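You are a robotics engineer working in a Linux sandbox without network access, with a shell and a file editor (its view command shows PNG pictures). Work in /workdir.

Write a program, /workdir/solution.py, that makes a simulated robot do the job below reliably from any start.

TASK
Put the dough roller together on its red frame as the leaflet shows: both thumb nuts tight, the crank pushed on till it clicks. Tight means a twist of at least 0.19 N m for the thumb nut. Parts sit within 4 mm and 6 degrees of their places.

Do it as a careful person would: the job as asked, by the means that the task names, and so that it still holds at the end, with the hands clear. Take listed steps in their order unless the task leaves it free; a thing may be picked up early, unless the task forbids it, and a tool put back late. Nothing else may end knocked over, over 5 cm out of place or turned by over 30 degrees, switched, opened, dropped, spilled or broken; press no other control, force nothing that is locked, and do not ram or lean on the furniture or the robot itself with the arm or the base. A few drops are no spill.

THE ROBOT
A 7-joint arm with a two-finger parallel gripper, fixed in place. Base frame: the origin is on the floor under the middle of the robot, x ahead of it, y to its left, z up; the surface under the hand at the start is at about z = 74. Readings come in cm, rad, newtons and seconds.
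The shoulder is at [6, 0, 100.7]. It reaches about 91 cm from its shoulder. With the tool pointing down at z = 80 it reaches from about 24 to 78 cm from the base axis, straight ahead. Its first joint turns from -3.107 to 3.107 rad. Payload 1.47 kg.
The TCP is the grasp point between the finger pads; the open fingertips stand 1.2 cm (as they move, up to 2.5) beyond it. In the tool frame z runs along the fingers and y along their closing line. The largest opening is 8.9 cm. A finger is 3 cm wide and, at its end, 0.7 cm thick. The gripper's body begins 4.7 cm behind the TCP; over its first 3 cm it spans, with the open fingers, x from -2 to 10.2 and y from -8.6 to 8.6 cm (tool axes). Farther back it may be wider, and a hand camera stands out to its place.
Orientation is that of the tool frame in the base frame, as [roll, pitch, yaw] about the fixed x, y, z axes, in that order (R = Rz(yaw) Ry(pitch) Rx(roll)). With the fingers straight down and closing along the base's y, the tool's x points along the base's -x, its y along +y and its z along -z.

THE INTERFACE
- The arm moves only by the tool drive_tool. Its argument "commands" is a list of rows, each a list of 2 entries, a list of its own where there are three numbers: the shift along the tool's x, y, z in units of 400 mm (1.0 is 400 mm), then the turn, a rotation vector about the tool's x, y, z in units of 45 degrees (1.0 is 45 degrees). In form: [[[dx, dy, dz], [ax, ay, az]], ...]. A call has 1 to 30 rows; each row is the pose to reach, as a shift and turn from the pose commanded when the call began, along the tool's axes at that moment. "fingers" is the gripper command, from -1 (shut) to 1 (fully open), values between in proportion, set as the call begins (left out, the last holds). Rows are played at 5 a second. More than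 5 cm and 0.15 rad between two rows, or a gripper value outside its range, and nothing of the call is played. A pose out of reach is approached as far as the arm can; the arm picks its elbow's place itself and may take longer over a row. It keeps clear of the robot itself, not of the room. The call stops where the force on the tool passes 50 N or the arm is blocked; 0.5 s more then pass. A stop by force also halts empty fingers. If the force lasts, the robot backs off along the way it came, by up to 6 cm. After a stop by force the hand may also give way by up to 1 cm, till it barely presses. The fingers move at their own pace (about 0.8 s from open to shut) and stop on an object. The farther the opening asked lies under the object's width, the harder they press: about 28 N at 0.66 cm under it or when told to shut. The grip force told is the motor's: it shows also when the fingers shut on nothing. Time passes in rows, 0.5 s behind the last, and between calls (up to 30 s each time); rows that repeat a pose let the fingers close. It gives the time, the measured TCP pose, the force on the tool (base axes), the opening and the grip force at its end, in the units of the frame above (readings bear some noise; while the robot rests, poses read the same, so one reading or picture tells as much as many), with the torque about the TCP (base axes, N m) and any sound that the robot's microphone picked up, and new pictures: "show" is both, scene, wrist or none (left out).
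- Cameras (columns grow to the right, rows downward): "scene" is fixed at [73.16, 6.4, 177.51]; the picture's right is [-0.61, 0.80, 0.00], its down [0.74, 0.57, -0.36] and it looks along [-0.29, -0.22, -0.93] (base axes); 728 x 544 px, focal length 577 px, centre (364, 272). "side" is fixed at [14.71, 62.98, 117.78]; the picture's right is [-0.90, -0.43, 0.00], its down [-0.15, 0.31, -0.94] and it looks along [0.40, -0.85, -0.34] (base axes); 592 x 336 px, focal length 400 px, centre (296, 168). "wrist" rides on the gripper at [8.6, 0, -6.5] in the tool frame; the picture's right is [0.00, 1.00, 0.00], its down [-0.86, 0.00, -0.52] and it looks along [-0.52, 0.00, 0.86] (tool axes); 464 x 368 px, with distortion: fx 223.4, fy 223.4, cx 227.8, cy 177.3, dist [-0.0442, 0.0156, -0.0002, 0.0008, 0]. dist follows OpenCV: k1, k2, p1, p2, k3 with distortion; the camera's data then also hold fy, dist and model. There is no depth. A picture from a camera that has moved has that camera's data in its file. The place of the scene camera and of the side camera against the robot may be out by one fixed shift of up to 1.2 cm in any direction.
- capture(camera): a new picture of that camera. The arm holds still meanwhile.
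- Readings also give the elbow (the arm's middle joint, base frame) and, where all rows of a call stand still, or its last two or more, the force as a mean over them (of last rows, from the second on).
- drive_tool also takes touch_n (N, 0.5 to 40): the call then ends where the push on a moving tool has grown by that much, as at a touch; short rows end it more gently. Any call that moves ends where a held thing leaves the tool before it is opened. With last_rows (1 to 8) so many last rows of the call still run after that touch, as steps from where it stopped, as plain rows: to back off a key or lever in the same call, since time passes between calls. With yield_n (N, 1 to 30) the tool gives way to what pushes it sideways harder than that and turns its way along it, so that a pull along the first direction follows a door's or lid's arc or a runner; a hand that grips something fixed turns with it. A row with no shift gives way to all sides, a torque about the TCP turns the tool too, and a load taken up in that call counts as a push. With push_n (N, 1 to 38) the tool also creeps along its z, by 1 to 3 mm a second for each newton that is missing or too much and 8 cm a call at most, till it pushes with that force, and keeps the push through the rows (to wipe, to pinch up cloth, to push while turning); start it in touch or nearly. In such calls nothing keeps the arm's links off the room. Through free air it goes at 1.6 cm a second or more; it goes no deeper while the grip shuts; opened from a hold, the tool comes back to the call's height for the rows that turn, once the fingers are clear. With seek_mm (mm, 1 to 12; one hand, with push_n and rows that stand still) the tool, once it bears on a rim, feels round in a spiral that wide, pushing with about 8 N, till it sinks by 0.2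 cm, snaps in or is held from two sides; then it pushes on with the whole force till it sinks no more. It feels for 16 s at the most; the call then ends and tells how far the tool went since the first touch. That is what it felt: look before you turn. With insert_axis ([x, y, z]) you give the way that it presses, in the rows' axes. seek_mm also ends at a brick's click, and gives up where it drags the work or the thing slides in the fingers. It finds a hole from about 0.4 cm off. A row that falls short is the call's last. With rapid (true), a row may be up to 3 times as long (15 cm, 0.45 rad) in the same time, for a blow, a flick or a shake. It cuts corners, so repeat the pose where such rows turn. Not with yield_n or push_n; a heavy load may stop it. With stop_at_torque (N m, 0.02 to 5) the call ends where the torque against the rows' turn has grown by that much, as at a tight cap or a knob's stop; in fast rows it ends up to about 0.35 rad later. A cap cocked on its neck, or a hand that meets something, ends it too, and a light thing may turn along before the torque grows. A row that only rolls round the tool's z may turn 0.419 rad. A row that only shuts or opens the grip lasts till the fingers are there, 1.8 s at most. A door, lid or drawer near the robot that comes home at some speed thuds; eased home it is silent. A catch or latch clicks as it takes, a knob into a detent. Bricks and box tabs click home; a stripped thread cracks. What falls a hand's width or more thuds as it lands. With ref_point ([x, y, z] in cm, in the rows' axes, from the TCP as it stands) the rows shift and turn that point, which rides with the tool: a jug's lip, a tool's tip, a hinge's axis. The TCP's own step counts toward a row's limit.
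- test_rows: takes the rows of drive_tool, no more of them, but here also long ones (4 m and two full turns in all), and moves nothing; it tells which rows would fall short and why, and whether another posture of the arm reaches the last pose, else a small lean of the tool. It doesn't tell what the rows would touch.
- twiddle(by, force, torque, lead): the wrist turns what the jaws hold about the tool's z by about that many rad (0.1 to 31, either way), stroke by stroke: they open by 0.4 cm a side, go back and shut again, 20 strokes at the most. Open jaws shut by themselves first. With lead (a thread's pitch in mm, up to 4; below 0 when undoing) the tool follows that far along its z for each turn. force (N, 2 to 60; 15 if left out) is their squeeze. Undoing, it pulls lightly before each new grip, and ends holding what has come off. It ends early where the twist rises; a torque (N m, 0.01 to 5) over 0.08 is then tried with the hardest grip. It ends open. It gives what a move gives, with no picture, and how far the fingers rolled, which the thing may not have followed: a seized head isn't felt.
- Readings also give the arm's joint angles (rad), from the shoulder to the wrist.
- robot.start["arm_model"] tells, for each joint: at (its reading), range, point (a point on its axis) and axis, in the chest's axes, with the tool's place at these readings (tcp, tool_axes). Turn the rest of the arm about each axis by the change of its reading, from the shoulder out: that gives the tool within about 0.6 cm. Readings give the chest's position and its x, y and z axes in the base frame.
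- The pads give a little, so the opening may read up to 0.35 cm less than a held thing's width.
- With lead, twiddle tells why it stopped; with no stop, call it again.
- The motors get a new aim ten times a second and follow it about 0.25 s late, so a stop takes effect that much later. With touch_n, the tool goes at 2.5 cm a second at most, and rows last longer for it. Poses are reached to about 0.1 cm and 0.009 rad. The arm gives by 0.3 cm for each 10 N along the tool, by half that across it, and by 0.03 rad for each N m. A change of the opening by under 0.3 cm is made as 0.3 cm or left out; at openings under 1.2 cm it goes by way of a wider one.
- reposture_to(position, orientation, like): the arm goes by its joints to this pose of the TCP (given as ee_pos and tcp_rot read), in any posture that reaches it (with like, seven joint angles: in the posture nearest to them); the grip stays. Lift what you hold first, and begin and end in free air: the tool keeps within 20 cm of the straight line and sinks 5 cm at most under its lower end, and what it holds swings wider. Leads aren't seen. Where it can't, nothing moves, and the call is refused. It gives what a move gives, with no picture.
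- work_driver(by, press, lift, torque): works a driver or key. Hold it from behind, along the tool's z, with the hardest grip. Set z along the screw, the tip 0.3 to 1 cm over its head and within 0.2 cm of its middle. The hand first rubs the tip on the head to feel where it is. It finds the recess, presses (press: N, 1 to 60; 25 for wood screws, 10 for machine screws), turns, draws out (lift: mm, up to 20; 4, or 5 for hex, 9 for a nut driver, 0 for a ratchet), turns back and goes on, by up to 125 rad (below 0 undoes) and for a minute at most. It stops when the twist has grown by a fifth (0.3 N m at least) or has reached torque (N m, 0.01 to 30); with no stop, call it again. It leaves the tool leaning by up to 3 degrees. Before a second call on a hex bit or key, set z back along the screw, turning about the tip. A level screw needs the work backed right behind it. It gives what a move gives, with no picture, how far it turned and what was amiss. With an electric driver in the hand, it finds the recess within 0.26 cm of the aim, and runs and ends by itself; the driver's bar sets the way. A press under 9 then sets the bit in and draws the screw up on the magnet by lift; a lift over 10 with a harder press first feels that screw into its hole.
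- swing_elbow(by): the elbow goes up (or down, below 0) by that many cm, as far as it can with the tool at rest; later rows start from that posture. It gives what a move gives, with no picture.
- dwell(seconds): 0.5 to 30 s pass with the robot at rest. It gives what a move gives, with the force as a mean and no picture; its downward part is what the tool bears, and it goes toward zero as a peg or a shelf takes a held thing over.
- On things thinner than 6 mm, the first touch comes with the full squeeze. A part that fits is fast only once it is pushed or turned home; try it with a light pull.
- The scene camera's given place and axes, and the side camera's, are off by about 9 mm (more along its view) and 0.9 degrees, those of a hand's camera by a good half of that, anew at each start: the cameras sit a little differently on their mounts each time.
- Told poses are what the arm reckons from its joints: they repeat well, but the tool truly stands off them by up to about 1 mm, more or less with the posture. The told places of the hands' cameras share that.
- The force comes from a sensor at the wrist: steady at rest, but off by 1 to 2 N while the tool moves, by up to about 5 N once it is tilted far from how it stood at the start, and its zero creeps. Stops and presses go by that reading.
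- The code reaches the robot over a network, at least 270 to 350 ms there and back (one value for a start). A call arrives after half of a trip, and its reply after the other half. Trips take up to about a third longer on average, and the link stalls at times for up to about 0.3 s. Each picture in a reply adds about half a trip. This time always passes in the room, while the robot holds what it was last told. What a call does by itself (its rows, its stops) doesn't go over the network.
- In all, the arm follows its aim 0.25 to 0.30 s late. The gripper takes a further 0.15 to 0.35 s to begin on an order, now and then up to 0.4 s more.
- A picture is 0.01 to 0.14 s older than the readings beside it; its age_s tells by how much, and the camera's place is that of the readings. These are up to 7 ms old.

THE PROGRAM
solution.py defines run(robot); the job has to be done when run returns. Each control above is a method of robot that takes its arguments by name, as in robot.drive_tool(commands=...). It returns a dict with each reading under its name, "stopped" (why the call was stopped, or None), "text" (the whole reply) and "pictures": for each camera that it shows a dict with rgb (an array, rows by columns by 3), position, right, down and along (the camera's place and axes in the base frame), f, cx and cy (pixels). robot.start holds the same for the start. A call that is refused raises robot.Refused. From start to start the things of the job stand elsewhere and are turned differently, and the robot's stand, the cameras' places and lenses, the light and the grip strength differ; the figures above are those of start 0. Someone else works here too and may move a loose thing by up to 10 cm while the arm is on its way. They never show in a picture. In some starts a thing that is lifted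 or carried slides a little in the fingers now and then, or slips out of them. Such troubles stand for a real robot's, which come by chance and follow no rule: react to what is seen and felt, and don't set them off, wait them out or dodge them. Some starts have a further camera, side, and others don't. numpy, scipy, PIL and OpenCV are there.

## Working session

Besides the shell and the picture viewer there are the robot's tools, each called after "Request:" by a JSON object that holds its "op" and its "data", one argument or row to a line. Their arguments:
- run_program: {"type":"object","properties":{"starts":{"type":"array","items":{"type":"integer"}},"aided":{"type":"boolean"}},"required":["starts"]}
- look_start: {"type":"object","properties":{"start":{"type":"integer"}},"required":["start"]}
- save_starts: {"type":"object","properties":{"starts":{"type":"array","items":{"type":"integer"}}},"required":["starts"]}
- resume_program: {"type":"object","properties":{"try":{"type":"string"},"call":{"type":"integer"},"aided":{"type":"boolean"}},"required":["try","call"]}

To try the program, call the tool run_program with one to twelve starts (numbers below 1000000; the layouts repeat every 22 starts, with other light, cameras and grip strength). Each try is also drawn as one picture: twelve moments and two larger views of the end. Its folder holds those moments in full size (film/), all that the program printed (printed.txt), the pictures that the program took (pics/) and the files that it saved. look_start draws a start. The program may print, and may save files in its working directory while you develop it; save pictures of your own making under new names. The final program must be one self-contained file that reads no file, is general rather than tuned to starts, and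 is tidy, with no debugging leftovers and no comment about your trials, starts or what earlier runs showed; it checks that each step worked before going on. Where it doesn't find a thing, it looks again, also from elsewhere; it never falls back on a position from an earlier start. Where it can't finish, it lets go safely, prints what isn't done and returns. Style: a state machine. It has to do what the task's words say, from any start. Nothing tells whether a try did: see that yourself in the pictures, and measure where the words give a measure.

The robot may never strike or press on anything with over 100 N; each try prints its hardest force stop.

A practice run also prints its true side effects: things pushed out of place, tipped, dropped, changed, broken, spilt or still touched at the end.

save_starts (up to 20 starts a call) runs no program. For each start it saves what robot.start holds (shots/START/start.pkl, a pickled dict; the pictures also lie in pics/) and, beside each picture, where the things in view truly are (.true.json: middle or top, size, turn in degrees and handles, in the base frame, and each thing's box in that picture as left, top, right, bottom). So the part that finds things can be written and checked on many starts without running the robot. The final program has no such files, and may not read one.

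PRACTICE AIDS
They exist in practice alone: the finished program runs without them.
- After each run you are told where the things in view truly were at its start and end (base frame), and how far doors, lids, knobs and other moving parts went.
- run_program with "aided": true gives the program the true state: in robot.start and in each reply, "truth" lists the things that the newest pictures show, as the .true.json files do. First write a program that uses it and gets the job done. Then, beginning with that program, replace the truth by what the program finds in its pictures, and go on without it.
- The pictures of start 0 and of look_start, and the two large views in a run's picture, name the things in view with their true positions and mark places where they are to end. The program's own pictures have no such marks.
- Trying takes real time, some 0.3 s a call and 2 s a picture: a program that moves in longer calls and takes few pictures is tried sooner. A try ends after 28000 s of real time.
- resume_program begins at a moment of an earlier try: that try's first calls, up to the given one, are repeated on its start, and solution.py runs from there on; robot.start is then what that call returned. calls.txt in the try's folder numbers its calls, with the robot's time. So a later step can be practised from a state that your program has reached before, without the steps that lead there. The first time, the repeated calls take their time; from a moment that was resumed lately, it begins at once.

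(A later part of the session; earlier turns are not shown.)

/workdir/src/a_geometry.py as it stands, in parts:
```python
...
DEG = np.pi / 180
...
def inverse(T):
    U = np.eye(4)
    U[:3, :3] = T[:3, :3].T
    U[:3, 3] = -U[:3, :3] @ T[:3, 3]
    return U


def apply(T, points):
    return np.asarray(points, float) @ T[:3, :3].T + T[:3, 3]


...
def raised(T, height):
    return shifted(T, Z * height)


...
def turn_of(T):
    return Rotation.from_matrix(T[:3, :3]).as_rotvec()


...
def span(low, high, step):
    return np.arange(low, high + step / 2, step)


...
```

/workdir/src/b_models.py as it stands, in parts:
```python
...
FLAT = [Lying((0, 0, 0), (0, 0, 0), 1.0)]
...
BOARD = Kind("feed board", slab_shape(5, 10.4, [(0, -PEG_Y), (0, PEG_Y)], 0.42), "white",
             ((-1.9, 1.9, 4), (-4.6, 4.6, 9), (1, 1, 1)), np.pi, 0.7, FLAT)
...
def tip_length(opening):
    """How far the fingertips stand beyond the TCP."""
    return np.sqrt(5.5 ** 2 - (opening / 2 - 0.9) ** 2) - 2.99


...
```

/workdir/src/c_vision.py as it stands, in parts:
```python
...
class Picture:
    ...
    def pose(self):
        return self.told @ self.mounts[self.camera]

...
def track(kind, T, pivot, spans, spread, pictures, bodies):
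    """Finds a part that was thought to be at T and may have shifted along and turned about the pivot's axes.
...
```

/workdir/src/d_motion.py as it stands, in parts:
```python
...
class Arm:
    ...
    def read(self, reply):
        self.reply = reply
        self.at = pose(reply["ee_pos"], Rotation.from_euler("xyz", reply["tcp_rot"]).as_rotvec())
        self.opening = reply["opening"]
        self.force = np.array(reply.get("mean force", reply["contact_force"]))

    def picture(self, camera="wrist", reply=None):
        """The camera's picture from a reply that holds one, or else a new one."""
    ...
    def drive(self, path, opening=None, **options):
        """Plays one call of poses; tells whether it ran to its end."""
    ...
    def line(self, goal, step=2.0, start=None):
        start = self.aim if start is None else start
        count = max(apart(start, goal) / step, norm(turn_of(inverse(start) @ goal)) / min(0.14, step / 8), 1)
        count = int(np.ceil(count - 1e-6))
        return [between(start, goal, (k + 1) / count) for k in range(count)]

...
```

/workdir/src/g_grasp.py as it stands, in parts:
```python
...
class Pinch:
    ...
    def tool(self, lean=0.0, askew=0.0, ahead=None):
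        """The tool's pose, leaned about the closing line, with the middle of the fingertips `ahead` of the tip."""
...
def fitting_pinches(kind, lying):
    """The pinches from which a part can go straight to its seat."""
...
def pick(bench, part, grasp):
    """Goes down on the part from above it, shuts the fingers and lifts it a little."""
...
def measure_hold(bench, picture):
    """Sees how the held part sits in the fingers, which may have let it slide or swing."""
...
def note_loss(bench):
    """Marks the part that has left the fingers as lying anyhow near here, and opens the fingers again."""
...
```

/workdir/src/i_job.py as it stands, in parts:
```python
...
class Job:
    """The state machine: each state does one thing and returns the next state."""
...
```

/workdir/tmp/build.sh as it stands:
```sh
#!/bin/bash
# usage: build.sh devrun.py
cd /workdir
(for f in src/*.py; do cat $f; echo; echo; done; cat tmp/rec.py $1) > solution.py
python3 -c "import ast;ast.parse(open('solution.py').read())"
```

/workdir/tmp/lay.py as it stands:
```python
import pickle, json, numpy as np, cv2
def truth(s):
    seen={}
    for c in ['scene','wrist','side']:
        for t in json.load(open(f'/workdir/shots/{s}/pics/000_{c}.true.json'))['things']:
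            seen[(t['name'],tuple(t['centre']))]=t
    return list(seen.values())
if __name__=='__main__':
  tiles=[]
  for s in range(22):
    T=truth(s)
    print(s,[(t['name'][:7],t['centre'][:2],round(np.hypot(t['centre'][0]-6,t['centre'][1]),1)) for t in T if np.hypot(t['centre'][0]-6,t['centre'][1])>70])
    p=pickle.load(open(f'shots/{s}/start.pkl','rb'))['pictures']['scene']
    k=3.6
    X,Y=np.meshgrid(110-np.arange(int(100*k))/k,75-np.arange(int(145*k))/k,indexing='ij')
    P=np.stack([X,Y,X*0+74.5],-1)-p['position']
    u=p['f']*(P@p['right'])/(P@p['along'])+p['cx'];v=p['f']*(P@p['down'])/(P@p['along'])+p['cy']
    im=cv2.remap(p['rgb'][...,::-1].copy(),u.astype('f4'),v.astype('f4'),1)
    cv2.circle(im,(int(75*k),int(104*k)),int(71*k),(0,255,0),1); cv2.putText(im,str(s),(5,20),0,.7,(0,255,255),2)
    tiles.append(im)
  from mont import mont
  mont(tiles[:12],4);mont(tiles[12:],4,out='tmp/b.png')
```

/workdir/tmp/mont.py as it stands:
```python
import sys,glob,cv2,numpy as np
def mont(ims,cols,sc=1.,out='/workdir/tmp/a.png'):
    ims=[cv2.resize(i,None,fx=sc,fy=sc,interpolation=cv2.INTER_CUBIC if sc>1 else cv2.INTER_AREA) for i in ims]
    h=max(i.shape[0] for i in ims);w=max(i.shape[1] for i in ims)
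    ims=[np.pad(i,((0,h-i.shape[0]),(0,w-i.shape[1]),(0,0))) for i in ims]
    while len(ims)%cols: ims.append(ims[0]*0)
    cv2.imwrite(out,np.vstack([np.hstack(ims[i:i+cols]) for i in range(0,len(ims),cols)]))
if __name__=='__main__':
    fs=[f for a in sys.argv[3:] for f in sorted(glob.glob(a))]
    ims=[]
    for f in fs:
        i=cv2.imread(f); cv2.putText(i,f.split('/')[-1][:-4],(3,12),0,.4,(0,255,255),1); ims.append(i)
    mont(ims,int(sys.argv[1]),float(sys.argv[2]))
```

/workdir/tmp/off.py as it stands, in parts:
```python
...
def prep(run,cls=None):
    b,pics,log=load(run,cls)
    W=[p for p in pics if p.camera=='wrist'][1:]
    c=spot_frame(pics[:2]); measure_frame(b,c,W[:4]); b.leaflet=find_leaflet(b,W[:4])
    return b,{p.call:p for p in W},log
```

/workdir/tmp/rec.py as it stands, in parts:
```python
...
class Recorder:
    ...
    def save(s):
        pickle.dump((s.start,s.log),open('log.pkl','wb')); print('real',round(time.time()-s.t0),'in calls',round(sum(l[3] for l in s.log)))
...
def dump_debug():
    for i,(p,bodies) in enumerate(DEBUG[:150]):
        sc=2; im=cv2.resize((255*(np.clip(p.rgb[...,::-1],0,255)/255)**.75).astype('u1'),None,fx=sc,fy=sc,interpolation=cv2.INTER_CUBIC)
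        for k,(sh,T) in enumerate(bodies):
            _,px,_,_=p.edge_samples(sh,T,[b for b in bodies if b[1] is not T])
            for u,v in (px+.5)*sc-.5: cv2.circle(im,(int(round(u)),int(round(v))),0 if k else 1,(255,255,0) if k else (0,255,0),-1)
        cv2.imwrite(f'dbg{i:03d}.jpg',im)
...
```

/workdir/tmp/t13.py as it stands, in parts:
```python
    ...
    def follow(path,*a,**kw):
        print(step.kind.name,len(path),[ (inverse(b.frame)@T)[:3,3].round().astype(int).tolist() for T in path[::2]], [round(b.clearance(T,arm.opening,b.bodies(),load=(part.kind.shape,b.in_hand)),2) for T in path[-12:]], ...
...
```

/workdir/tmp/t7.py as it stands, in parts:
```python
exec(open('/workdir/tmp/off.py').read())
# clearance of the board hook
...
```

```bash
cd /workdir; cat src/c_vision.py; cat tmp/off.py tmp/lg.py tmp/dm.py tmp/ed.py tmp/d4.py
```

```text
# ---------------------------------------------------------------- seeing

def grain(image, light):
    """Edge strength from 0 to 1 times the edge normal's doubled angle, as complex numbers."""
    gx, gy = (cv2.Sobel(image, cv2.CV_32F, dx, 1 - dx, scale=0.125) / light[..., None] for dx in (1, 0))
    xx, yy, xy = (gx * gx).mean(axis=2), (gy * gy).mean(axis=2), (gx * gy).mean(axis=2)
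    return (xx - yy + 2j * xy) / (cv2.dilate(xx + yy, np.ones((3, 3))) + 0.022 ** 2)


def sample(image, pixels, method=cv2.INTER_LINEAR):
    pixels = np.asarray(pixels, np.float32)
    grid = pixels if pixels.ndim == 3 else pixels[None]
    values = cv2.remap(image, grid[..., 0], grid[..., 1], method, borderMode=cv2.BORDER_REPLICATE)
    return values if pixels.ndim == 3 else values[0]


class Picture:
    """One picture with its camera's data and the robot's own parts that may hide things in it."""

    def __init__(self, camera, data, mounts, tool, own_parts):
        self.camera, self.mounts, self.tool, self.own_parts = camera, mounts, tool, own_parts
        self.told = pose(data["position"])
        self.told[:3, :3] = Rotation.from_matrix(np.array([data[k] for k in ("right", "down", "along")]).T).as_matrix()
        self.f = np.array([data["f"], data.get("fy", data["f"])])
        self.centre = np.array([data["cx"], data["cy"]])
        self.dist = np.array(data.get("dist", np.zeros(5)), float)
        rgb = np.asarray(data["rgb"])
        self.size = np.array(rgb.shape[1::-1])
        few = rgb[::4, ::4].reshape(-1, 3) + 1.0
        few = few[few[:, 1] > np.percentile(few[:, 1], 30)]
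        hue = few / few[:, 1:2]
        off = norm(hue - np.median(hue, axis=0))
        white = np.median(hue[off <= np.median(off)], axis=0)
        self.rgb = cv2.GaussianBlur((rgb / white).astype(np.float32), (0, 0), 0.6)
        small = cv2.resize(self.rgb.mean(axis=2), None, fx=0.25, fy=0.25, interpolation=cv2.INTER_AREA)
        table = cv2.medianBlur(np.clip(small, 0, 255).astype(np.uint8), 31 if camera == "wrist" else 21)
        self.light = cv2.GaussianBlur(cv2.resize(table.astype(np.float32), tuple(self.size)), (0, 0), 6) + 3
        self.plain = self.rgb / self.light[..., None]
        self.edges = grain(self.rgb, self.light).astype(np.complex64).view(np.float32).reshape(*rgb.shape[:2], 2)

    @property
    def pose(self):
        return self.told @ self.mounts[self.camera]

    def pixels(self, points):
        """Pixels of points that are given in the camera's frame."""
        depth = np.maximum(points[..., 2], 0.5)
        x, y = np.clip(points[..., 0] / depth, -2, 2), np.clip(points[..., 1] / depth, -2, 2)
        k1, k2, p1, p2, k3 = self.dist
        rr = x * x + y * y
        radial = 1 + rr * (k1 + rr * (k2 + rr * k3))
        return np.stack([x * radial + 2 * p1 * x * y + p2 * (rr + 2 * x * x),
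                         y * radial + 2 * p2 * x * y + p1 * (rr + 2 * y * y)], axis=-1) * self.f + self.centre

    def project(self, points):
        return self.pixels(apply(inverse(self.pose), points))

    def holds(self, pixels, border=4):
        return ((pixels > border) & (pixels < self.size - 1 - border)).all(axis=-1)

    def hidden(self, points, bodies):
        """Which of the points (base frame) lie behind these bodies or behind the robot."""
        out = np.zeros(len(points), bool)
        for shape, T in list(bodies) + self.own_parts:
            back = inverse(T)
            out |= shape.hides(apply(back, points), apply(back, self.pose[:3, 3]), 0.0)
        return out

    def uncovered(self, bodies):
        """A mask of the pixels that show neither these bodies nor the robot."""
        mask = np.ones(self.size[::-1], np.uint8)
        ticks = np.array(list(itertools.product(np.linspace(0, 1, 4), repeat=3)))
        for shape, T in list(bodies) + self.own_parts:
            for lo, hi in zip(shape.lo, shape.hi):
                if shape is FRAME.shape and hi[2] < 1:
                    continue
                points = apply(inverse(self.pose) @ T, lo + ticks * (hi - lo))
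                points = points[points[:, 2] > 1]
                if len(points) > 2:
                    cv2.fillConvexPoly(mask, cv2.convexHull(self.pixels(points).round().astype(np.int32)), 0)
        return cv2.erode(mask, np.ones((5, 5)), borderValue=0).astype(np.float32)

    def edge_samples(self, shape, T, bodies):
        """The visible edge samples of a body: their places on it, their pixels and the edges' normals."""
        M = inverse(self.pose) @ T
        points, tangents = shape.seen_from(inverse(M)[:3, 3])
        seen = apply(M, points)
        pixels = self.pixels(seen)
        along = (self.pixels(apply(M, points + 0.01 * tangents)) - pixels) / 0.01
        keep = self.holds(pixels) & (seen[:, 2] > 2) & (norm(along) * seen[:, 2] > 0.25 * self.f[0])
        share = len(points)
        keep[keep] = ~self.hidden(apply(T, points[keep]), bodies)
        along = along[keep] / norm(along[keep])[:, None]
        return points[keep], pixels[keep], along[:, ::-1] * (-1, 1), keep.sum() / max(share, 1)

    def nearest_edges(self, pixels, normals, reach):
        """Offsets along the normals to the best edge within reach, and those edges' contrasts."""
        steps = np.arange(-reach - 1, reach + 1.01, 0.5)
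        line = pixels[:, None] + steps[:, None] * normals[:, None]
        beside = (normals[:, ::-1] * (1, -1))[:, None]
        profile = sum(sample(self.rgb, line + k * beside, cv2.INTER_CUBIC) for k in (-1, 0, 1)) / 3
        slope = norm(profile[:, 2:] - profile[:, :-2]) / sample(self.light, pixels)[:, None]
        left, mid, right = slope[:, :-2], slope[:, 1:-1], slope[:, 2:]
        merit = np.where((mid > left) & (mid >= right), mid * np.exp(-0.5 * (steps[2:-2] / reach) ** 2), 0)
        rows, best = np.arange(len(pixels)), merit.argmax(axis=1)
        left, mid, right = left[rows, best], mid[rows, best], right[rows, best]
        offset = steps[2:-2][best] + 0.25 * (left - right) / np.minimum(left - 2 * mid + right, -1e-6)
        return offset, mid * (merit[rows, best] > 0)

    def support(self, shape, T, bodies):
        """How well the picture's edges bear out a body at this pose, and the share of it in view."""
        _, pixels, normals, share = self.edge_samples(shape, T, bodies)
        if len(pixels) < 8:
            return 0.0, 0.0
        doubled = np.c_[normals[:, 0] ** 2 - normals[:, 1] ** 2, 2 * normals[:, 0] * normals[:, 1]]
        return float((sample(self.edges, pixels) * doubled).sum(axis=1).mean()), share

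    def supports(self, shape, T, guesses, bodies):
        """A quick and lenient support for each of many poses near T."""
        points, _, normals, _ = self.edge_samples(shape, T, bodies)
        if len(points) < 8:
            return np.zeros(len(guesses))
        some = slice(None, None, len(points) // 100 + 1)
        doubled = np.c_[normals[:, 0] ** 2 - normals[:, 1] ** 2, 2 * normals[:, 0] * normals[:, 1]][some]
        edges, scores = cv2.GaussianBlur(self.edges, (0, 0), 1.2), []
        for M in np.array_split(inverse(self.pose) @ guesses, len(guesses) // 4000 + 1):
            pixels = self.pixels(points[some] @ M[:, :3, :3].transpose(0, 2, 1) + M[:, None, :3, 3])
            scores.append((sample(edges, pixels) * doubled).sum(axis=2).mean(axis=1))
        return np.concatenate(scores)

    def tint_at(self, name, points, bodies):
        """The mean match of a tint at the visible ones of these points; None if they are out of sight."""
        pixels = self.project(points)
        pixels = pixels[self.holds(pixels, 1) & ~self.hidden(points, bodies)]
        return float(tint(name, sample(self.plain, pixels)).mean()) if len(pixels) > 2 else None

    def sharpness(self, point):
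        """Pixels per cm at a point."""
        return self.f[0] / norm(self.pose[:3, 3] - point)


def fit(sightings, spread, reaches):
    """Finds the small changes x that lay the shapes' edges on the pictures' edges.

    A sighting is (picture, shape, place, bodies): place(x) is the shape's pose as that picture's camera
    has it, and the bodies may hide it. `spread` tells how large each entry of x is likely to be.
    """
    spread = np.array(spread, float)
    x = np.zeros(len(spread))
    nudges = np.vstack([0 * spread, 1e-4 * np.eye(len(x))])
    for reach in reaches:
        misses, slopes, trust = [], [], []
        for picture, shape, place, bodies in sightings:
            points, pixels, normals, _ = picture.edge_samples(shape, place(x), bodies)
            if len(points) < 6:
                continue
            offset, contrast = picture.nearest_edges(pixels, normals, reach)
            back = inverse(picture.pose)
            moved = np.array([((picture.pixels(apply(back @ place(x + d), points)) - pixels) * normals).sum(axis=1)
                              for d in nudges])
            misses.append(moved[0] - offset)
            slopes.append((moved[1:] - moved[0]).T / 1e-4)
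            trust.append(ramp(contrast, 0.02, 0.1))
        if not misses:
            break
        miss, J, trust = np.concatenate(misses), np.vstack(slopes), np.concatenate(trust)
        step = np.zeros(len(x))
        for scale in (1, 0.6, 0.4, 0.33, 0.33):
            weight = trust / (1 + ((miss + J @ step) / (scale * reach)) ** 2) ** 2 / max(1, reach / 1.5) ** 2
            step = -np.linalg.solve(J.T @ (J * weight[:, None]) + np.diag(spread ** -2.0),
                                    J.T @ (weight * miss) + x / spread ** 2)
        x = x + step
    return x


def slid(T, x):
    """The pose T moved over the table by x[0], x[1] and turned about the vertical by x[2]."""
    return pose(T[:3, 3] + (x[0], x[1], 0), (0, 0, x[2])) @ pose(-T[:3, 3]) @ T


def settle_on_table(kind, T, pictures, bodies, reaches):
    sightings = [(p, kind.shape, lambda x: slid(T, x), bodies) for p in pictures]
    return slid(T, fit(sightings, (1, 1, 0.3 if kind.period or abs(T[2, 2]) < 0.9 else 1e-6), reaches))


def rate(kind, T, pictures, bodies):
    """How sure the pictures make it that a part of this kind is at T: 1 for a part in plain view."""
    total = weights = 0.0
    for picture in pictures:
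        edges, share = picture.support(kind.shape, T, bodies)
        colour = picture.tint_at(kind.tint, apply(T, kind.patch), bodies) if share > 0.2 else None
        if colour is not None:
            weight = share ** 2 * picture.sharpness(T[:3, 3]) ** 2
            total, weights = total + weight * edges * (0.25 + 0.75 * colour), weights + weight
    return total / (weights + 2.0) / kind.clarity


def track(kind, T, pivot, spans, spread, pictures, bodies):
    """Finds a part that was thought to be at T and may have shifted along and turned about the pivot's axes.

    `spans` holds the values to try for the three shifts and the three turns.
    """
    changes = np.array(list(itertools.product(*spans)), float)
    moves = np.tile(np.eye(4), (len(changes), 1, 1))
    moves[:, :3, :3], moves[:, :3, 3] = Rotation.from_rotvec(changes[:, 3:]).as_matrix(), changes[:, :3]
    guesses = pivot @ moves @ inverse(pivot) @ T
    score = sum(picture.supports(kind.shape, T, guesses, bodies) for picture in pictures)
    starts = [0 * changes[0]]
    for _ in range(4):
        starts.append(changes[score.argmax()])
        score[norm((changes - starts[-1]) * (1, 1, 1, 2, 2, 2)) < 0.3] = -1
    found = []
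    for start in starts:
        def place(x):
            return pivot @ pose((start + x)[:3], (start + x)[3:]) @ inverse(pivot) @ T
        U = place(fit([(picture, kind.shape, place, bodies) for picture in pictures], spread, (4, 3, 2, 2)))
        found.append((U, rate(kind, U, pictures, bodies)))
    return max(found, key=lambda f: f[1] * (1 - 0.08 * min(apart(f[0], T), 1.5)))


class Overhead:
    """Pictures redrawn as seen from straight above, on a grid over a stretch of the table."""

    def __init__(self, pictures, bodies, middle, half, cell):
        self.pictures, self.cell = pictures, cell
        self.masks = [p.uncovered(bodies) for p in pictures]
        self.grid = np.stack(np.meshgrid(*(m + np.arange(-h, h, cell) for m, h in zip(middle, half))), axis=-1)

    def layer(self, z, tint_name):
        """The edges and the tint that the pictures agree on at one height."""
        points = np.dstack([self.grid, np.full(self.grid.shape[:2], z)]).astype(np.float32)
        edges = colour = total = 0
        for picture, mask in zip(self.pictures, self.masks):
            pixels, eye = picture.project(points), picture.pose[:3, 3]
            reach = norm(points - eye)
            weight = sample(mask, pixels) * np.minimum(picture.f[0] / reach, 12) ** 2 * ((eye[2] - z) / reach) ** 2
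            if weight.any():
                edges = edges + weight * grain(sample(picture.rgb, pixels), sample(picture.light, pixels))
                colour = colour + weight * tint(tint_name, sample(picture.plain, pixels))
                total = total + weight
        total = total + np.full(self.grid.shape[:2], 2.0)
        return edges / total, colour / total

    def stamp(self, points, values, radius):
        size = int(radius / self.cell) + 3
        kernel = np.zeros((2 * size + 1,) * 2, np.float32)
        spot = points[:, :2] / self.cell + size
        for corner in itertools.product((0, 1), repeat=2):
            cell = np.floor(spot).astype(int) + corner
            np.add.at(kernel, (cell[:, 1], cell[:, 0]), values * (1 - abs(spot - cell)).prod(axis=1) / len(points))
        return kernel

    def candidates(self, kind, lying, count, allowed=None):
        """The likeliest poses of a kind of part that lies in the given way."""
        period = kind.period if abs(lying.pose[2, 2]) > 0.9 else 2 * np.pi
        z, lying = lying.level, lying.pose
        points, tangents = kind.shape.seen_from(apply(inverse(lying), (0, 0, 1e3)))
        points, tangents = apply(lying, points), tangents @ lying[:3, :3].T
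        keep = (abs(points[:, 2] - z) < 0.6) & (abs(tangents[:, 2]) < 0.6)
        points, doubled = points[keep], -np.exp(2j * np.arctan2(tangents[keep, 1], tangents[keep, 0]))
        patch = apply(lying, kind.patch)
        radius = norm(np.vstack([points, patch])[:, :2]).max()
        edges, colour = self.layer(TABLE + z, kind.tint)
        layers = [np.ascontiguousarray(a, np.float32) for a in (edges.real, edges.imag, colour)]
        best, best_yaw = np.full(self.grid.shape[:2], -1.0), np.zeros(self.grid.shape[:2])
        for yaw in np.linspace(0, period, max(1, int(period / max(2 * self.cell / radius, 0.05))), endpoint=False):
            turn, turned = flat(0, 0, yaw), doubled * np.exp(2j * yaw)
            kernels = (self.stamp(apply(turn, points), turned.real, radius),
                       self.stamp(apply(turn, points), turned.imag, radius), self.stamp(apply(turn, patch), 1, radius))
            a, b, c = (cv2.filter2D(layer, -1, k, borderType=cv2.BORDER_CONSTANT) for layer, k in zip(layers, kernels))
            score = (a + b) * (0.15 + c)
            best_yaw[score > best] = yaw
            best = np.maximum(best, score)
        if allowed is not None:
            best[~allowed(self.grid)] = -1
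        found = []
        while len(found) < count and best.max() > 0.06:
            peak = np.unravel_index(best.argmax(), best.shape)
            found.append(flat(*self.grid[peak], best_yaw[peak]) @ lying)
            best[norm(self.grid - self.grid[peak]) < max(1.5, 0.5 * radius)] = -1
        return found
import sys,glob,pickle,time
sys.path.insert(0,'/workdir/tmp')
exec(''.join(open(f).read()+'\n\n' for f in sorted(glob.glob('/workdir/src/*.py'))))
from lay import truth
from mont import mont
np.set_printoptions(precision=3,suppress=True,linewidth=150)
class Fake:
    def __init__(s,start): s.start=start
def load(run,cls=None):
    st,log=pickle.load(open(f'/workdir/runs/{run}/log.pkl','rb'))
    b=(cls or Bench)(Fake(st)); arm=b.arm
    pics=[]
    for c in ('scene','wrist'):
        if c in st['pictures']: p=arm.picture(c); p.call=0; pics.append(p)
    for i,(n,kw,r,_) in enumerate(log):
        if 'ee_pos' in r: arm.read(r)
        for c in r.get('pictures',{}):
            p=arm.picture(c,r); p.call=i+1; pics.append(p)
    return b,pics,log
def draw(p,bodies,sc=2,hide=(),col=(0,255,0)):
    im=cv2.resize(np.clip(p.rgb[...,::-1],0,255).astype('u1'),None,fx=sc,fy=sc,interpolation=cv2.INTER_CUBIC)
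    for sh,T in bodies:
        _,px,_,_=p.edge_samples(sh,T,[h for h in hide if h[1] is not T])
        for u,v in (px+.5)*sc-.5: cv2.circle(im,(int(round(u)),int(round(v))),0 if sc<3 else 1,col,-1)
    return im
def crop(im,p,pt,half,sc):
    u,v=((p.project(np.array(pt))+.5)*sc).astype(int); h=int(half*sc)
    im=np.pad(im,((2*h,2*h),(2*h,2*h),(0,0))); u=np.clip(u,-h,im.shape[1]-3*h)+2*h; v=np.clip(v,-h,im.shape[0]-3*h)+2*h
    return im[v-h:v+h,u-h:u+h].copy()
DEBUG=[]
def prep(run,cls=None):
    b,pics,log=load(run,cls)
    W=[p for p in pics if p.camera=='wrist'][1:]
    c=spot_frame(pics[:2]); measure_frame(b,c,W[:4]); b.leaflet=find_leaflet(b,W[:4])
    return b,{p.call:p for p in W},log
import pickle,sys
st,log=pickle.load(open(f'/workdir/runs/{sys.argv[1]}/log.pkl','rb'))
a,b=(int(sys.argv[2]),int(sys.argv[3])) if len(sys.argv)>2 else (1,len(log))
full=len(sys.argv)>4
if a<=1: print('start',st['ee_pos'],st['tcp_rot'],st['joint angles'])
for i,(n,kw,r,dt) in enumerate(log,1):
    if a<=i<=b:
        o={k:(round(v,2) if isinstance(v,float) else v) for k,v in kw.items() if k!='commands'}
        if full: print(i,n,len(kw.get('commands',[])),o,r['text'].replace('\n',' | '))
        else:
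            extra={k:v for k,v in r.items() if k not in ('stopped','text','t','ee_pos','tcp_rot','contact_force','torque','opening','grasp_force','joint angles','elbow',"joints allow a turn about the tool's z of",'chest position','chest axes','pictures','truth','taken','mean force') and not k.startswith('stopped in')}
            print(i,n[:5],len(kw.get('commands',[])),o,r.get('t'),r.get('ee_pos'),'F',r.get('contact_force'),'w',r.get('opening'),(r.get('stopped') or '')[:60],extra or '')
import sys,cv2,numpy as np
run=sys.argv[1]; ids=sys.argv[2:]
ims=[]
for i in ids:
    im=cv2.imread(f'/workdir/runs/{run}/dbg{int(i):03d}.jpg'); 
    if len(ids)>4: im=cv2.resize(im,None,fx=.6,fy=.6,interpolation=cv2.INTER_AREA)
    elif len(ids)>2: im=cv2.resize(im,None,fx=.8,fy=.8,interpolation=cv2.INTER_AREA)
    cv2.putText(im,i,(5,20),0,.7,(0,255,255),2); ims.append(im)
c=3 if len(ids)>4 else 2
while len(ims)%c: ims.append(0*ims[0])
cv2.imwrite('/workdir/tmp/m.jpg',np.vstack([np.hstack(ims[k:k+c]) for k in range(0,len(ims),c)]))
def sub(f,a,b,n=1):
    f='/workdir/src/'+f if '/' not in f else f
    s=open(f).read(); assert a in s,(f,a); open(f,'w').write(s.replace(a,b,n))
def cut(f,a,b,new):
    f='/workdir/src/'+f if '/' not in f else f
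    s=open(f).read(); i=s.index(a); j=s.index(b,i+1) if b else len(s); open(f,'w').write(s[:i]+new+s[j:])
VERBOSE=False
def prepare(job): return job.survey
def run(robot):
    import sys
    robot=Recorder(robot); np.set_printoptions(suppress=True)
    out=sys.stdout; sys.stdout=open('out.txt','w',buffering=1)
    try:
        job=Job(robot); job.run(prepare(job))
    except Exception:
        traceback.print_exc(file=sys.stdout); traceback.print_exc(limit=-1,file=out)
    finally:
        sys.stdout=out
        print('done',sum(s.done for s in job.steps),'setbacks',[l.strip()[9:50] for l in open('out.txt') if l.startswith('setback')])
        robot.save(); dump_debug()
LIMIT=[190,750]
def prepare(job):
    s=job.steps; job.steps=s[8:10]+s[:0]; job.steps=s[:3]+s[8:10]+s[-1:]; job.MOST_SETBACKS=3
    return job.survey
```

```bash
cd /workdir; cat runs/014_start2/out.txt | cut -c1-200 | head -90; ls runs/014_start2; nproc
```

```text
brass bearing block # 7 t 28.9 fit [-37.  63.  83. 156.   0.   0.] 3.4
  took [-0.07  0.09] sure 1.76 w 1.92
  hold [ 0.16 -0.04 -0.  ] [ 0. -0.  0.] sure 1.63 w 1.92
  frame [-0.05  0.03] 0.00
  lowered [ 0.01 -0.02  2.  ] want 1.94 F [ 0.  -0.1 -0.1]
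  seated [-0.01 -0.05 -0.01] [ 0.3 -0.1  0.2] sure 1.41
brass bearing block # 19 t 88.8 fit [-23.  67.  83. 247.   0.   0.] 3.4
  took [-0.04  0.  ] sure 1.86 w 1.92
  hold [ 0.02 -0.08 -0.06] [0.1 0.1 0.1] sure 1.54 w 1.92
  frame [0.01 0.02] 0.03
  lowered [-0.04 -0.02  1.94] want 1.99 F [ 0.1  0.2 -0.5]
  seated [-0.04  0.03 -0.04] [-0.4  0.7  0.9] sure 1.32
long-axled roller # 31 t 120.8 fit [ 38.  50.  84. 222.   0.   0.] 4.7
  took [-0.02  0.07] sure 1.25 w 3.15
  hold [-0.01 -0.   -0.04] [-0.   0.1 -0.2] sure 1.38 w 3.15
  frame [-0.01 -0.01] -0.03
  lowered [-0.01 -0.08 -0.03] want -0.20 F [0.6 0.3 0.1]
  seated [-0.11 -0.05 -0.11] [-0.3 -0.  -0.1] sure 1.44
feed board # 43 t 153.1 fit [-27.  33.  82. 228.  -0.  -0.] 6.5
  took [0.06 0.09] sure 0.70 w 5.0
setback: the part has left the fingers
  lost at [-15.5 -14.5   3.9] # 48
  find feed boar [([40.1, -12.8, 74.0], 0, np.float64(0.86)), ([37.3, -13.9, 74.0], 0, np.float64(0.31))]
  find feed boar [([40.1, -12.8, 74.0], 0, np.float64(0.91)), ([42.7, -11.9, 74.0], 0, np.float64(0.31))]
feed board # 53 t 179.4 fit [-27.  33.  82. 227.   0.   0.] 6.5
  took [0.03 0.12] sure 0.72 w 5.0
  hold [-0.13  0.05 -0.01] [ 0.1 -0.4  0. ] sure 0.63 w 5.0
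  frame [0.04 0.03] 0.00
  hold [-0.01  0.    0.03] [0.1 0.1 0. ] sure 0.66 w 5.0
  hooked 28.0 [ 0.01 -0.    0.09] F [-0.2 -2.6 -0.5] None
  seated [0.02 0.07 0.01] [-0.2 -0.4 -0.3] sure 0.72
feed board # 67 t 214.2 fit [ 10.  64.  82. 261.   0.   0.] 6.5
  took [-0.02 -0.04] sure 0.82 w 5.0
  hold [ 0.04 -0.01 -0.11] [-0.1 -2.2  0.3] sure 0.77 w 5.0
  frame [-0.03 -0.  ] -0.02
  hold [-0.    0.01 -0.01] [-0.1  0.1 -0.1] sure 0.77 w 5.0
  hooked 29.5 [-0.03  0.08  0.  ] F [0.6 1.1 0.2] None
  seated [-0.14  0.1  -0.04] [ 1.7 -0.1 -0.5] sure 0.19
setback: the feed board is not on its seat
  find feed boar [([66.2, 3.1, 74.0], 0, np.float64(0.22)), ([68.3, 0.8, 74.0], 0, np.float64(0.17))]
  find feed boar [([65.6, -1.2, 74.0], 0, np.float64(0.2)), ([50.0, -11.8, 74.0], 0, np.float64(0.2))]
  find feed boar [([54.9, -11.6, 74.0], 0, np.float64(0.27)), ([68.8, -4.2, 74.0], 0, np.float64(0.23))]
  find feed boar [([55.9, -12.1, 74.0], 0, np.float64(0.29)), ([55.2, -15.1, 74.0], 0, 0.0)]
  find feed boar [([51.8, -8.9, 74.0], 0, np.float64(0.22)), ([48.7, -7.9, 74.0], 0, 0.0)]
  find feed boar [([22.6, 1.7, 74.0], 0, np.float64(0.16)), ([22.6, -15.8, 74.0], 0, np.float64(0.14))]
  find feed boar [([68.2, 41.4, 74.0], 0, np.float64(0.22)), ([65.0, 41.3, 74.0], 0, np.float64(0.2))]
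  find feed boar [([58.3, 28.3, 74.0], 0, np.float64(0.19)), ([55.0, 40.8, 74.0], 0, np.float64(0.1))]
  find feed boar [([23.0, 18.9, 74.0], 0, np.float64(0.19)), ([45.1, 41.4, 74.0], 0, np.float64(0.09))]
  find feed boar [([22.3, 31.2, 74.0], 0, np.float64(0.13)), ([47.0, 13.7, 74.0], 0, np.float64(0.09))]
  find feed boar [([52.6, -27.1, 74.0], 0, np.float64(0.25)), ([61.6, -42.3, 74.0], 0, np.float64(0.1))]
  find feed boar [([53.7, -25.9, 74.0], 0, np.float64(0.22)), ([55.0, -23.0, 74.0], 0, 0.0)]
  find feed boar [([31.5, -55.4, 74.0], 0, np.float64(0.2)), ([41.3, -31.3, 74.0], 0, np.float64(0.17))]
  find feed boar [([22.0, -33.2, 74.0], 0, np.float64(0.16)), ([41.3, -23.2, 74.0], 0, np.float64(0.14))]
setback: the feed board is not to be seen
  find feed boar [([65.9, 5.9, 74.0], 0, np.float64(0.21)), ([68.6, 3.4, 74.0], 0, np.float64(0.17))]
  find feed boar [([51.3, -11.8, 74.0], 0, np.float64(0.24)), ([49.7, -9.4, 74.0], 0, 0.0)]
  find feed boar [([66.1, 1.7, 74.0], 0, np.float64(0.25)), ([68.8, -0.9, 74.0], 0, np.float64(0.19))]
  find feed boar [([55.6, -12.0, 74.0], 0, np.float64(0.3)), ([55.5, -14.9, 74.0], 0, 0.0)]
  find feed boar [([51.8, -8.9, 74.0], 0, np.float64(0.23)), ([48.4, -8.6, 74.0], 0, np.float64(0.18))]
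  find feed boar [([17.6, -20.2, 74.0], 0, np.float64(0.26)), ([22.7, 1.9, 74.0], 0, np.float64(0.17))]
  find feed boar [([68.2, 41.4, 74.0], 0, np.float64(0.22)), ([65.1, 41.4, 74.0], 0, np.float64(0.2))]
  find feed boar [([58.2, 28.1, 74.0], 0, np.float64(0.2)), ([55.0, 40.9, 74.0], 0, np.float64(0.1))]
  find feed boar [([57.6, 27.7, 74.0], 0, np.float64(0.18)), ([45.0, 41.4, 74.0], 0, np.float64(0.09))]
  find feed boar [([22.3, 31.3, 74.0], 0, np.float64(0.13)), ([47.1, 13.7, 74.0], 0, np.float64(0.09))]
  find feed boar [([64.9, -40.8, 74.0], 0, np.float64(0.14)), ([62.3, -38.8, 74.0], 0, np.float64(0.12))]
  find feed boar [([53.8, -25.8, 74.0], 0, np.float64(0.17)), ([55.2, -23.0, 74.0], 0, 0.0)]
  find feed boar [([44.7, -22.2, 74.0], 0, np.float64(0.19)), ([39.4, -38.5, 74.0], 0, np.float64(0.14))]
  find feed boar [([43.0, -21.4, 74.0], 0, np.float64(0.12)), ([41.0, -23.6, 74.0], 0, np.float64(0.12))]
setback: the feed board is not to be seen
  find feed boar [([68.6, 7.3, 74.0], 0, np.float64(0.13)), ([73.3, 1.3, 74.0], 0, np.float64(0.12))]
  find feed boar [([65.6, 4.6, 74.0], 0, np.float64(0.19)), ([65.6, -0.6, 74.0], 0, np.float64(0.19))]
  find feed boar [([66.1, 5.9, 74.0], 0, np.float64(0.19)), ([66.1, 2.5, 74.0], 0, np.float64(0.19))]
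  find feed boar [([66.4, -3.3, 74.0], 0, np.float64(0.16)), ([54.4, -10.8, 74.0], 0, 0.0)]
  find feed boar [([23.0, -0.8, 74.0], 0, np.float64(0.22)), ([48.4, -8.4, 74.0], 0, 0.0)]
  find feed boar [([22.7, 6.0, 74.0], 0, np.float64(0.17)), ([22.7, 1.8, 74.0], 0, np.float64(0.16))]
  find feed boar [([68.1, 41.4, 74.0], 0, np.float64(0.21)), ([65.2, 41.4, 74.0], 0, np.float64(0.2))]
  find feed boar [([58.3, 28.4, 74.0], 0, np.float64(0.21)), ([71.0, 26.0, 74.0], 0, np.float64(0.18))]
  find feed boar [([57.6, 27.7, 74.0], 0, np.float64(0.19)), ([45.0, 41.4, 74.0], 0, np.float64(0.1))]
  find feed boar [([22.3, 31.3, 74.0], 0, np.float64(0.13)), ([47.0, 12.9, 74.0], 0, np.float64(0.06))]
  find feed boar [([57.8, -37.0, 74.0], 0, np.float64(0.15)), ([65.2, -40.8, 74.0], 0, np.float64(0.14))]
  find feed boar [([72.3, -55.4, 74.0], 0, np.float64(0.15)), ([81.0, -55.3, 74.0], 0, np.float64(0.15))]
  find feed boar [([25.6, -55.4, 74.0], 0, np.float64(0.2)), ([47.8, -38.0, 74.0], 0, np.float64(0.1))]
  find feed boar [([22.0, -27.4, 74.0], 0, np.float64(0.13)), ([28.6, -26.4, 74.0], 0, np.float64(0.12))]
setback: the feed board is not to be seen
Not done: feed board, crank
calls.txt
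dbg000.jpg
dbg001.jpg
dbg002.jpg
dbg003.jpg
dbg004.jpg
dbg005.jpg
dbg006.jpg
dbg007.jpg
dbg008.jpg
dbg009.jpg
dbg010.jpg
dbg011.jpg
dbg012.jpg
dbg013.jpg
dbg014.jpg
dbg015.jpg
dbg016.jpg
dbg017.jpg
dbg018.jpg
dbg019.jpg
film
film.png
log.pkl
out.txt
pics
printed.txt
solution.py
state01_19.pkl
state02_31.pkl
state03_43.pkl
state04_67.pkl
2
```

```bash
cd /workdir; python3 tmp/dm.py 014_start2 13 14 15 17 18 19; python3 tmp/lg.py 014_start2 43 52; python3 tmp/lg.py 014_start2 68 80
```

```text
43 drive 2 {'show': 'wrist', 'fingers': 0.57} 153.1 [55.86, 3.38, 94.49] F [0.0, 0.2, 0.2] w 6.99  
44 drive 11 {'show': 'wrist', 'fingers': 0.46} 156.7 [35.3, -14.92, 82.53] F [0.1, 0.5, 0.1] w 6.48  
45 drive 2 {'fingers': 0.46} 158.5 [35.24, -14.85, 79.75] F [0.5, 0.2, 0.1] w 6.52  
46 drive 7 {'touch_n': 4} 160.9 [35.19, -14.82, 76.58] F [0.0, 0.2, 0.0] w 6.48  
47 drive 5 {'show': 'wrist', 'fingers': -1.0} 163.4 [35.23, -14.84, 76.61] F [-0.8, 0.5, 2.9] w 5.0  
48 drive 2 {} 165.3 [35.25, -14.86, 80.54] F [-0.1, 0.2, 0.1] w 3.72 stopped in row 2: the held thing left the tool; the commande 
49 drive 4 {'fingers': 0.26} 167.6 [35.25, -14.86, 80.54] F [0.0, 0.1, 0.1] w 5.57  
50 drive 2 {} 168.9 [35.19, -14.87, 84.02] F [-0.1, 0.0, 0.2] w 5.57  
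51 drive 7 {'show': 'wrist', 'fingers': 1.0} 171.4 [46.99, -15.24, 93.15] F [0.2, 0.1, 0.2] w 8.87  
52 drive 9 {'show': 'wrist', 'fingers': 1.0} 175.0 [42.37, -11.31, 87.23] F [0.2, -0.1, 0.1] w 8.87  
68 drive 27 {'show': 'wrist', 'fingers': 0.46} 221.1 [68.89, 11.43, 82.43] F [0.2, 0.1, 0.1] w 6.52  
69 drive 2 {'fingers': 0.46} 222.9 [68.93, 11.3, 79.68] F [0.3, 0.0, 0.3] w 6.52  
70 drive 7 {'touch_n': 4} 225.2 [68.93, 11.37, 76.45] F [0.3, 0.2, 0.4] w 6.52  
71 drive 5 {'show': 'wrist', 'fingers': -1.0} 227.7 [68.92, 11.37, 76.49] F [0.3, 0.1, 0.4] w 5.0  
72 drive 2 {} 229.4 [68.82, 11.35, 80.41] F [0.4, -0.3, -0.9] w 5.0  
73 drive 24 {'show': 'wrist'} 235.3 [60.24, -0.97, 89.11] F [0.7, 0.0, 0.1] w 5.0  
74 drive 1 {} 236.8 [60.26, -1.22, 88.98] F [0.3, 0.5, 0.0] w 5.0  
75 drive 1 {} 238.0 [60.16, -1.16, 88.93] F [0.7, 0.1, 0.1] w 5.0  
76 drive 1 {} 239.3 [60.21, -1.29, 89.01] F [0.6, 0.2, 0.0] w 5.0  
77 drive 4 {'touch_n': 3, 'show': 'wrist'} 241.1 [60.21, -1.52, 88.26] F [0.6, 1.1, 0.2] w 5.0  
78 drive 5 {'fingers': 0.24} 243.8 [60.22, -1.55, 88.29] F [0.5, 0.1, 0.7] w 5.53  
79 drive 4 {} 245.6 [60.2, -1.54, 95.26] F [0.5, 0.1, 0.4] w 5.53  
80 drive 6 {'show': 'wrist', 'fingers': 0.57} 247.8 [60.28, 3.38, 94.5] F [0.2, 0.2, -0.1] w 7.05  
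```

View /workdir/tmp/m.jpg

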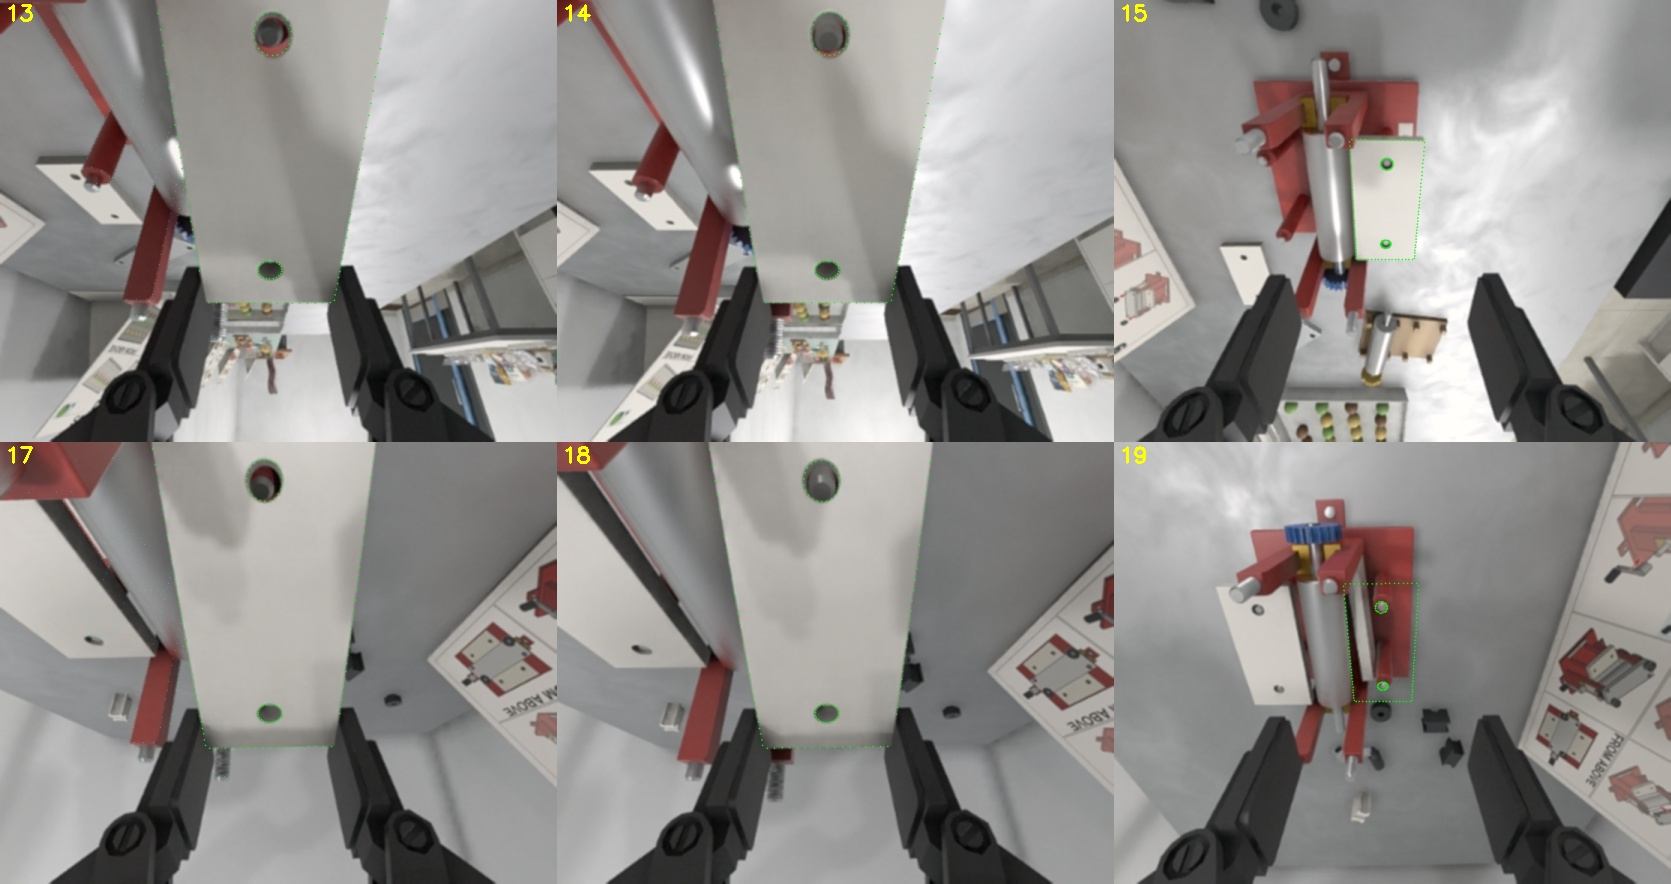

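```bash
cd /workdir; cat > tmp/t14.py <<'E'
exec(open('/workdir/tmp/off.py').read())
for run in ('014_start0','014_start2','014_start5','014_start16'):
    b,P,log=prep(run)
    for i,(n,kw,r,_) in enumerate(log,1):
        if kw.get('touch_n')==3 and kw.get('show')=='wrist':
            out=[]
            for j in [k for k in P if k<=i][-3:]:
                p=P[j]
                pin=fitting_pinches(BOARD,FLAT[0])[0].tool(); was=p.tool@inverse(pin)
                pads=p.tool@pose((0,0,tip_length(5)-.6))
                spans=(span(-0.5, 0.5, 0.1), span(-0.4, 0.4, 0.1), span(-0.2, 0.6, 0.1), (0,), span(-0.12, 0.12, 0.04), (0,))
                T,s=track(BOARD,was,pads,spans,(0.2, 0.2, 0.1, 0.02, 0.05, 0.02),[p],[])
                D=inverse(pads)@T@inverse(was)@pads
                out.append(f"{D[:3,3].round(2)} {(turn_of(D)/DEG).round(1)}")
            F=inverse(b.frame)@T
            print(run,i,*out[1:],'| holes',apply(F,[(0,3.5,0),(0,-3.5,0)]).round(2).tolist(),'roll',(F[2,0]/DEG).round(1),'dT',np.round(np.array(log[i][2]['ee_pos'])-r['ee_pos'],2), r['torque'])
E
python3 tmp/t14.py; grep -h -A3 hooked runs/014_start{0,2,5,16}/out.txt | grep -E "hooked|seated|nudged"
```

```text
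014_start0 77 [-0.03  0.01  0.06] [ 0.4 -0.   0.5] [-0.02 -0.01  0.01] [ 0.6 -0.3  0.5] | holes [[-4.32, -3.43, 7.96], [-4.36, 2.77, 11.19]] roll -0.3 dT [0.03 0.07 0.  ] [0.02, 0.13, 0.07]
014_start0 96 [ 0.04 -0.09 -0.02] [0.4 0.1 0.8] [ 0.05 -0.07 -0.03] [0.5 0.2 0.8] | holes [[4.48, 3.51, 7.97], [4.45, -2.72, 11.17]] roll 0.4 dT [-0.01 -0.1  -0.11] [0.24, -0.16, 0.11]
014_start2 64 [-0.12 -0.09  0.01] [ 0.4 -0.5  0.8] [-0.13 -0.09  0.04] [ 0.2 -0.4  0.9] | holes [[-4.39, -3.4, 7.9], [-4.37, 2.8, 11.16]] roll -0.3 dT [-0.02  0.09  0.01] [-0.14, 0.05, -0.01]
014_start2 77 [-0.02  0.02 -0.09] [-0.  -2.5 -0.5] [-0.02  0.03 -0.1 ] [-0.1 -2.4 -0.6] | holes [[4.37, 3.43, 7.81], [4.38, -2.67, 11.24]] roll 0.1 dT [ 0.01 -0.03  0.03] [0.04, 0.11, -0.03]
014_start5 73 [0.08 0.13 0.11] [-0.2 -0.1 -0.1] [0.08 0.11 0.11] [-0.2 -0.3 -0.2] | holes [[-4.41, -3.49, 7.92], [-4.44, 2.67, 11.24]] roll -0.1 dT [ 0.04  0.13 -0.04] [-0.18, -0.03, 0.01]
014_start5 87 [ 0.31 -0.09 -0.01] [ 0.2  0.  -0.2] [ 0.3  -0.12 -0.02] [ 0.1  0.1 -0.3] | holes [[4.44, 3.45, 7.86], [4.44, -2.67, 11.27]] roll -0.1 dT [-0.1  -0.08  0.03] [0.16, 0.01, 0.01]
014_start16 66 [-0.07  0.04  0.01] [ 0.1 -0.1  0.1] [ 0.01  0.04 -0.07] [ 0.2 -0.8  0. ] | holes [[-4.38, -3.47, 7.9], [-4.37, 2.63, 11.32]] roll -0.2 dT [-0.1   0.04 -0.12] [0.0, -0.15, -0.01]
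014_start16 80 [ 0.06 -0.02 -0.1 ] [-0.   0.1  0.3] [ 0.08 -0.03 -0.14] [ 0.2 -0.1  0.3] | holes [[4.35, 3.44, 7.83], [4.38, -2.65, 11.29]] roll -0.5 dT [ 0.   -0.01 -0.01] [0.0, -0.06, -0.12]
  hooked 28.0 [ 0.08 -0.    0.16] F [ 0.8 -0.9 -0.6] None
  seated [-0.03  0.05  0.5 ] [  4.2 -15.5   1.2] sure 0.77
  nudged 0.14 to [-8.26  3.47 10.01] F [-1.  -0.1  0.4] stopped in row 13: the force o
  seated [0.09 0.   0.05] [-0.8  0.3 -0. ] sure 1.00
  hooked 27.5 [-0.08 -0.06  0.22] F [-1.5  2.7  2.1] None
  seated [ 0.04 -0.1   0.1 ] [ 0.  -0.5 -0.7] sure 1.13
  hooked 28.0 [ 0.01 -0.    0.09] F [-0.2 -2.6 -0.5] None
  seated [0.02 0.07 0.01] [-0.2 -0.4 -0.3] sure 0.72
  hooked 29.5 [-0.03  0.08  0.  ] F [0.6 1.1 0.2] None
  seated [-0.14  0.1  -0.04] [ 1.7 -0.1 -0.5] sure 0.19
  hooked 28.5 [0.01 0.08 0.14] F [ 0.  -2.4  0.8] None
  seated [-0.02  0.05 -0.  ] [ 0.   0.2 -0.1] sure 0.86
  hooked 29.0 [-0.04 -0.07  0.06] F [-0.2 -0.2  0. ] None
  seated [ 0.06 -0.01 -0.  ] [-0.3 -1.2 -0.2] sure 1.19
  hooked 29.0 [-0.02  0.08  0.11] F [ 0.6 -1.6 -0.4] None
  seated [0.   0.03 0.03] [ 0.2  0.6 -0.2] sure 0.78
  hooked 29.5 [ 0.05 -0.06  0.03] F [0. 2. 0.] None
  seated [0.02 0.01 0.03] [-0.1 -0.8  0.5] sure 1.18
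```

```bash
cd /workdir; cat > tmp/d5.py <<'E'
VERBOSE=False
LIMIT=[330,700]
def trials(job):
    bench=job.bench; arm=bench.arm
    job.steps=job.steps[8:10]
    state=job.survey
    for _ in range(20):
        try: state=state()
        except Setback as e: job.setback=e; print('setback',e); state=job.recover
        if state==job.fit: break
    part=job.part; P=part.pose.copy(); g=job.grasp
    variants=[(None,0.5),(4.8,0.5),(None,2.5),(4.8,2.5)]
    for n in range(24):
        light,spare=variants[n%4]
        end=np.sign(inverse(bench.in_hand)[1,3])
        edge=P@pose((0,-end*5.2,0))
        H=edge@pose(turn=(end*28*DEG,0,0))@inverse(edge)@P
        T=H@inverse(bench.in_hand)
        arm.follow(arm.line(raised(T,0.4),2.0))
        arm.follow(arm.line(raised(T,-0.1),0.25),touch_n=2,show='wrist')
        measure_hold(bench,arm.picture()); A=arm.at@bench.in_hand; F=arm.force; B=A
        if light:
            arm.drive([arm.aim]*3,light,show='wrist'); gf=arm.reply['grasp_force']
            measure_hold(bench,arm.picture()); B=arm.at@bench.in_hand
        else: gf=arm.reply['grasp_force']
        bench.held=arm.holding=None
        arm.drive([arm.aim]*4,5+spare,show='wrist')
        U,sure=track(BOARD,P,P,(span(-.6,.6,.15),span(-.6,.6,.15),(0,),(0,),(0,),span(-.1,.1,.025)),(.5,.5,1e-6,1e-6,1e-6,.1),[arm.picture()],[])
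        x=lambda T:apply(inverse(P)@T,[(0,end*3.5,0),(0,-end*3.5,0)])[:,0]
        print('TRIAL',light,spare,'gf',gf,'F',F,'light shift',(x(B)-x(A)).round(2),'landing',(x(U)-x(B)).round(2),'sure',round(sure,2),'off',round(bench.in_hand[1,3],2))
        part.pose=P=U
        arm.follow(arm.line(raised(P@g.tool,3.2)),g.opening)
        try: pick(bench,part,g); P=part.pose.copy()
        except Lost:
            note_loss(bench); print('lost'); part.pose=P; pick(bench,part,g); P=part.pose.copy()
def run(robot):
    import sys
    robot=Recorder(robot); np.set_printoptions(suppress=True)
    out=sys.stdout; sys.stdout=open('out.txt','w',buffering=1)
    try:
        job=Job(robot); trials(job)
    except Exception:
        traceback.print_exc(file=sys.stdout); traceback.print_exc(limit=-1,file=out)
    finally:
        sys.stdout=out
        robot.save(); dump_debug()
E
tmp/build.sh tmp/d5.py
```

```text
(no output)
```

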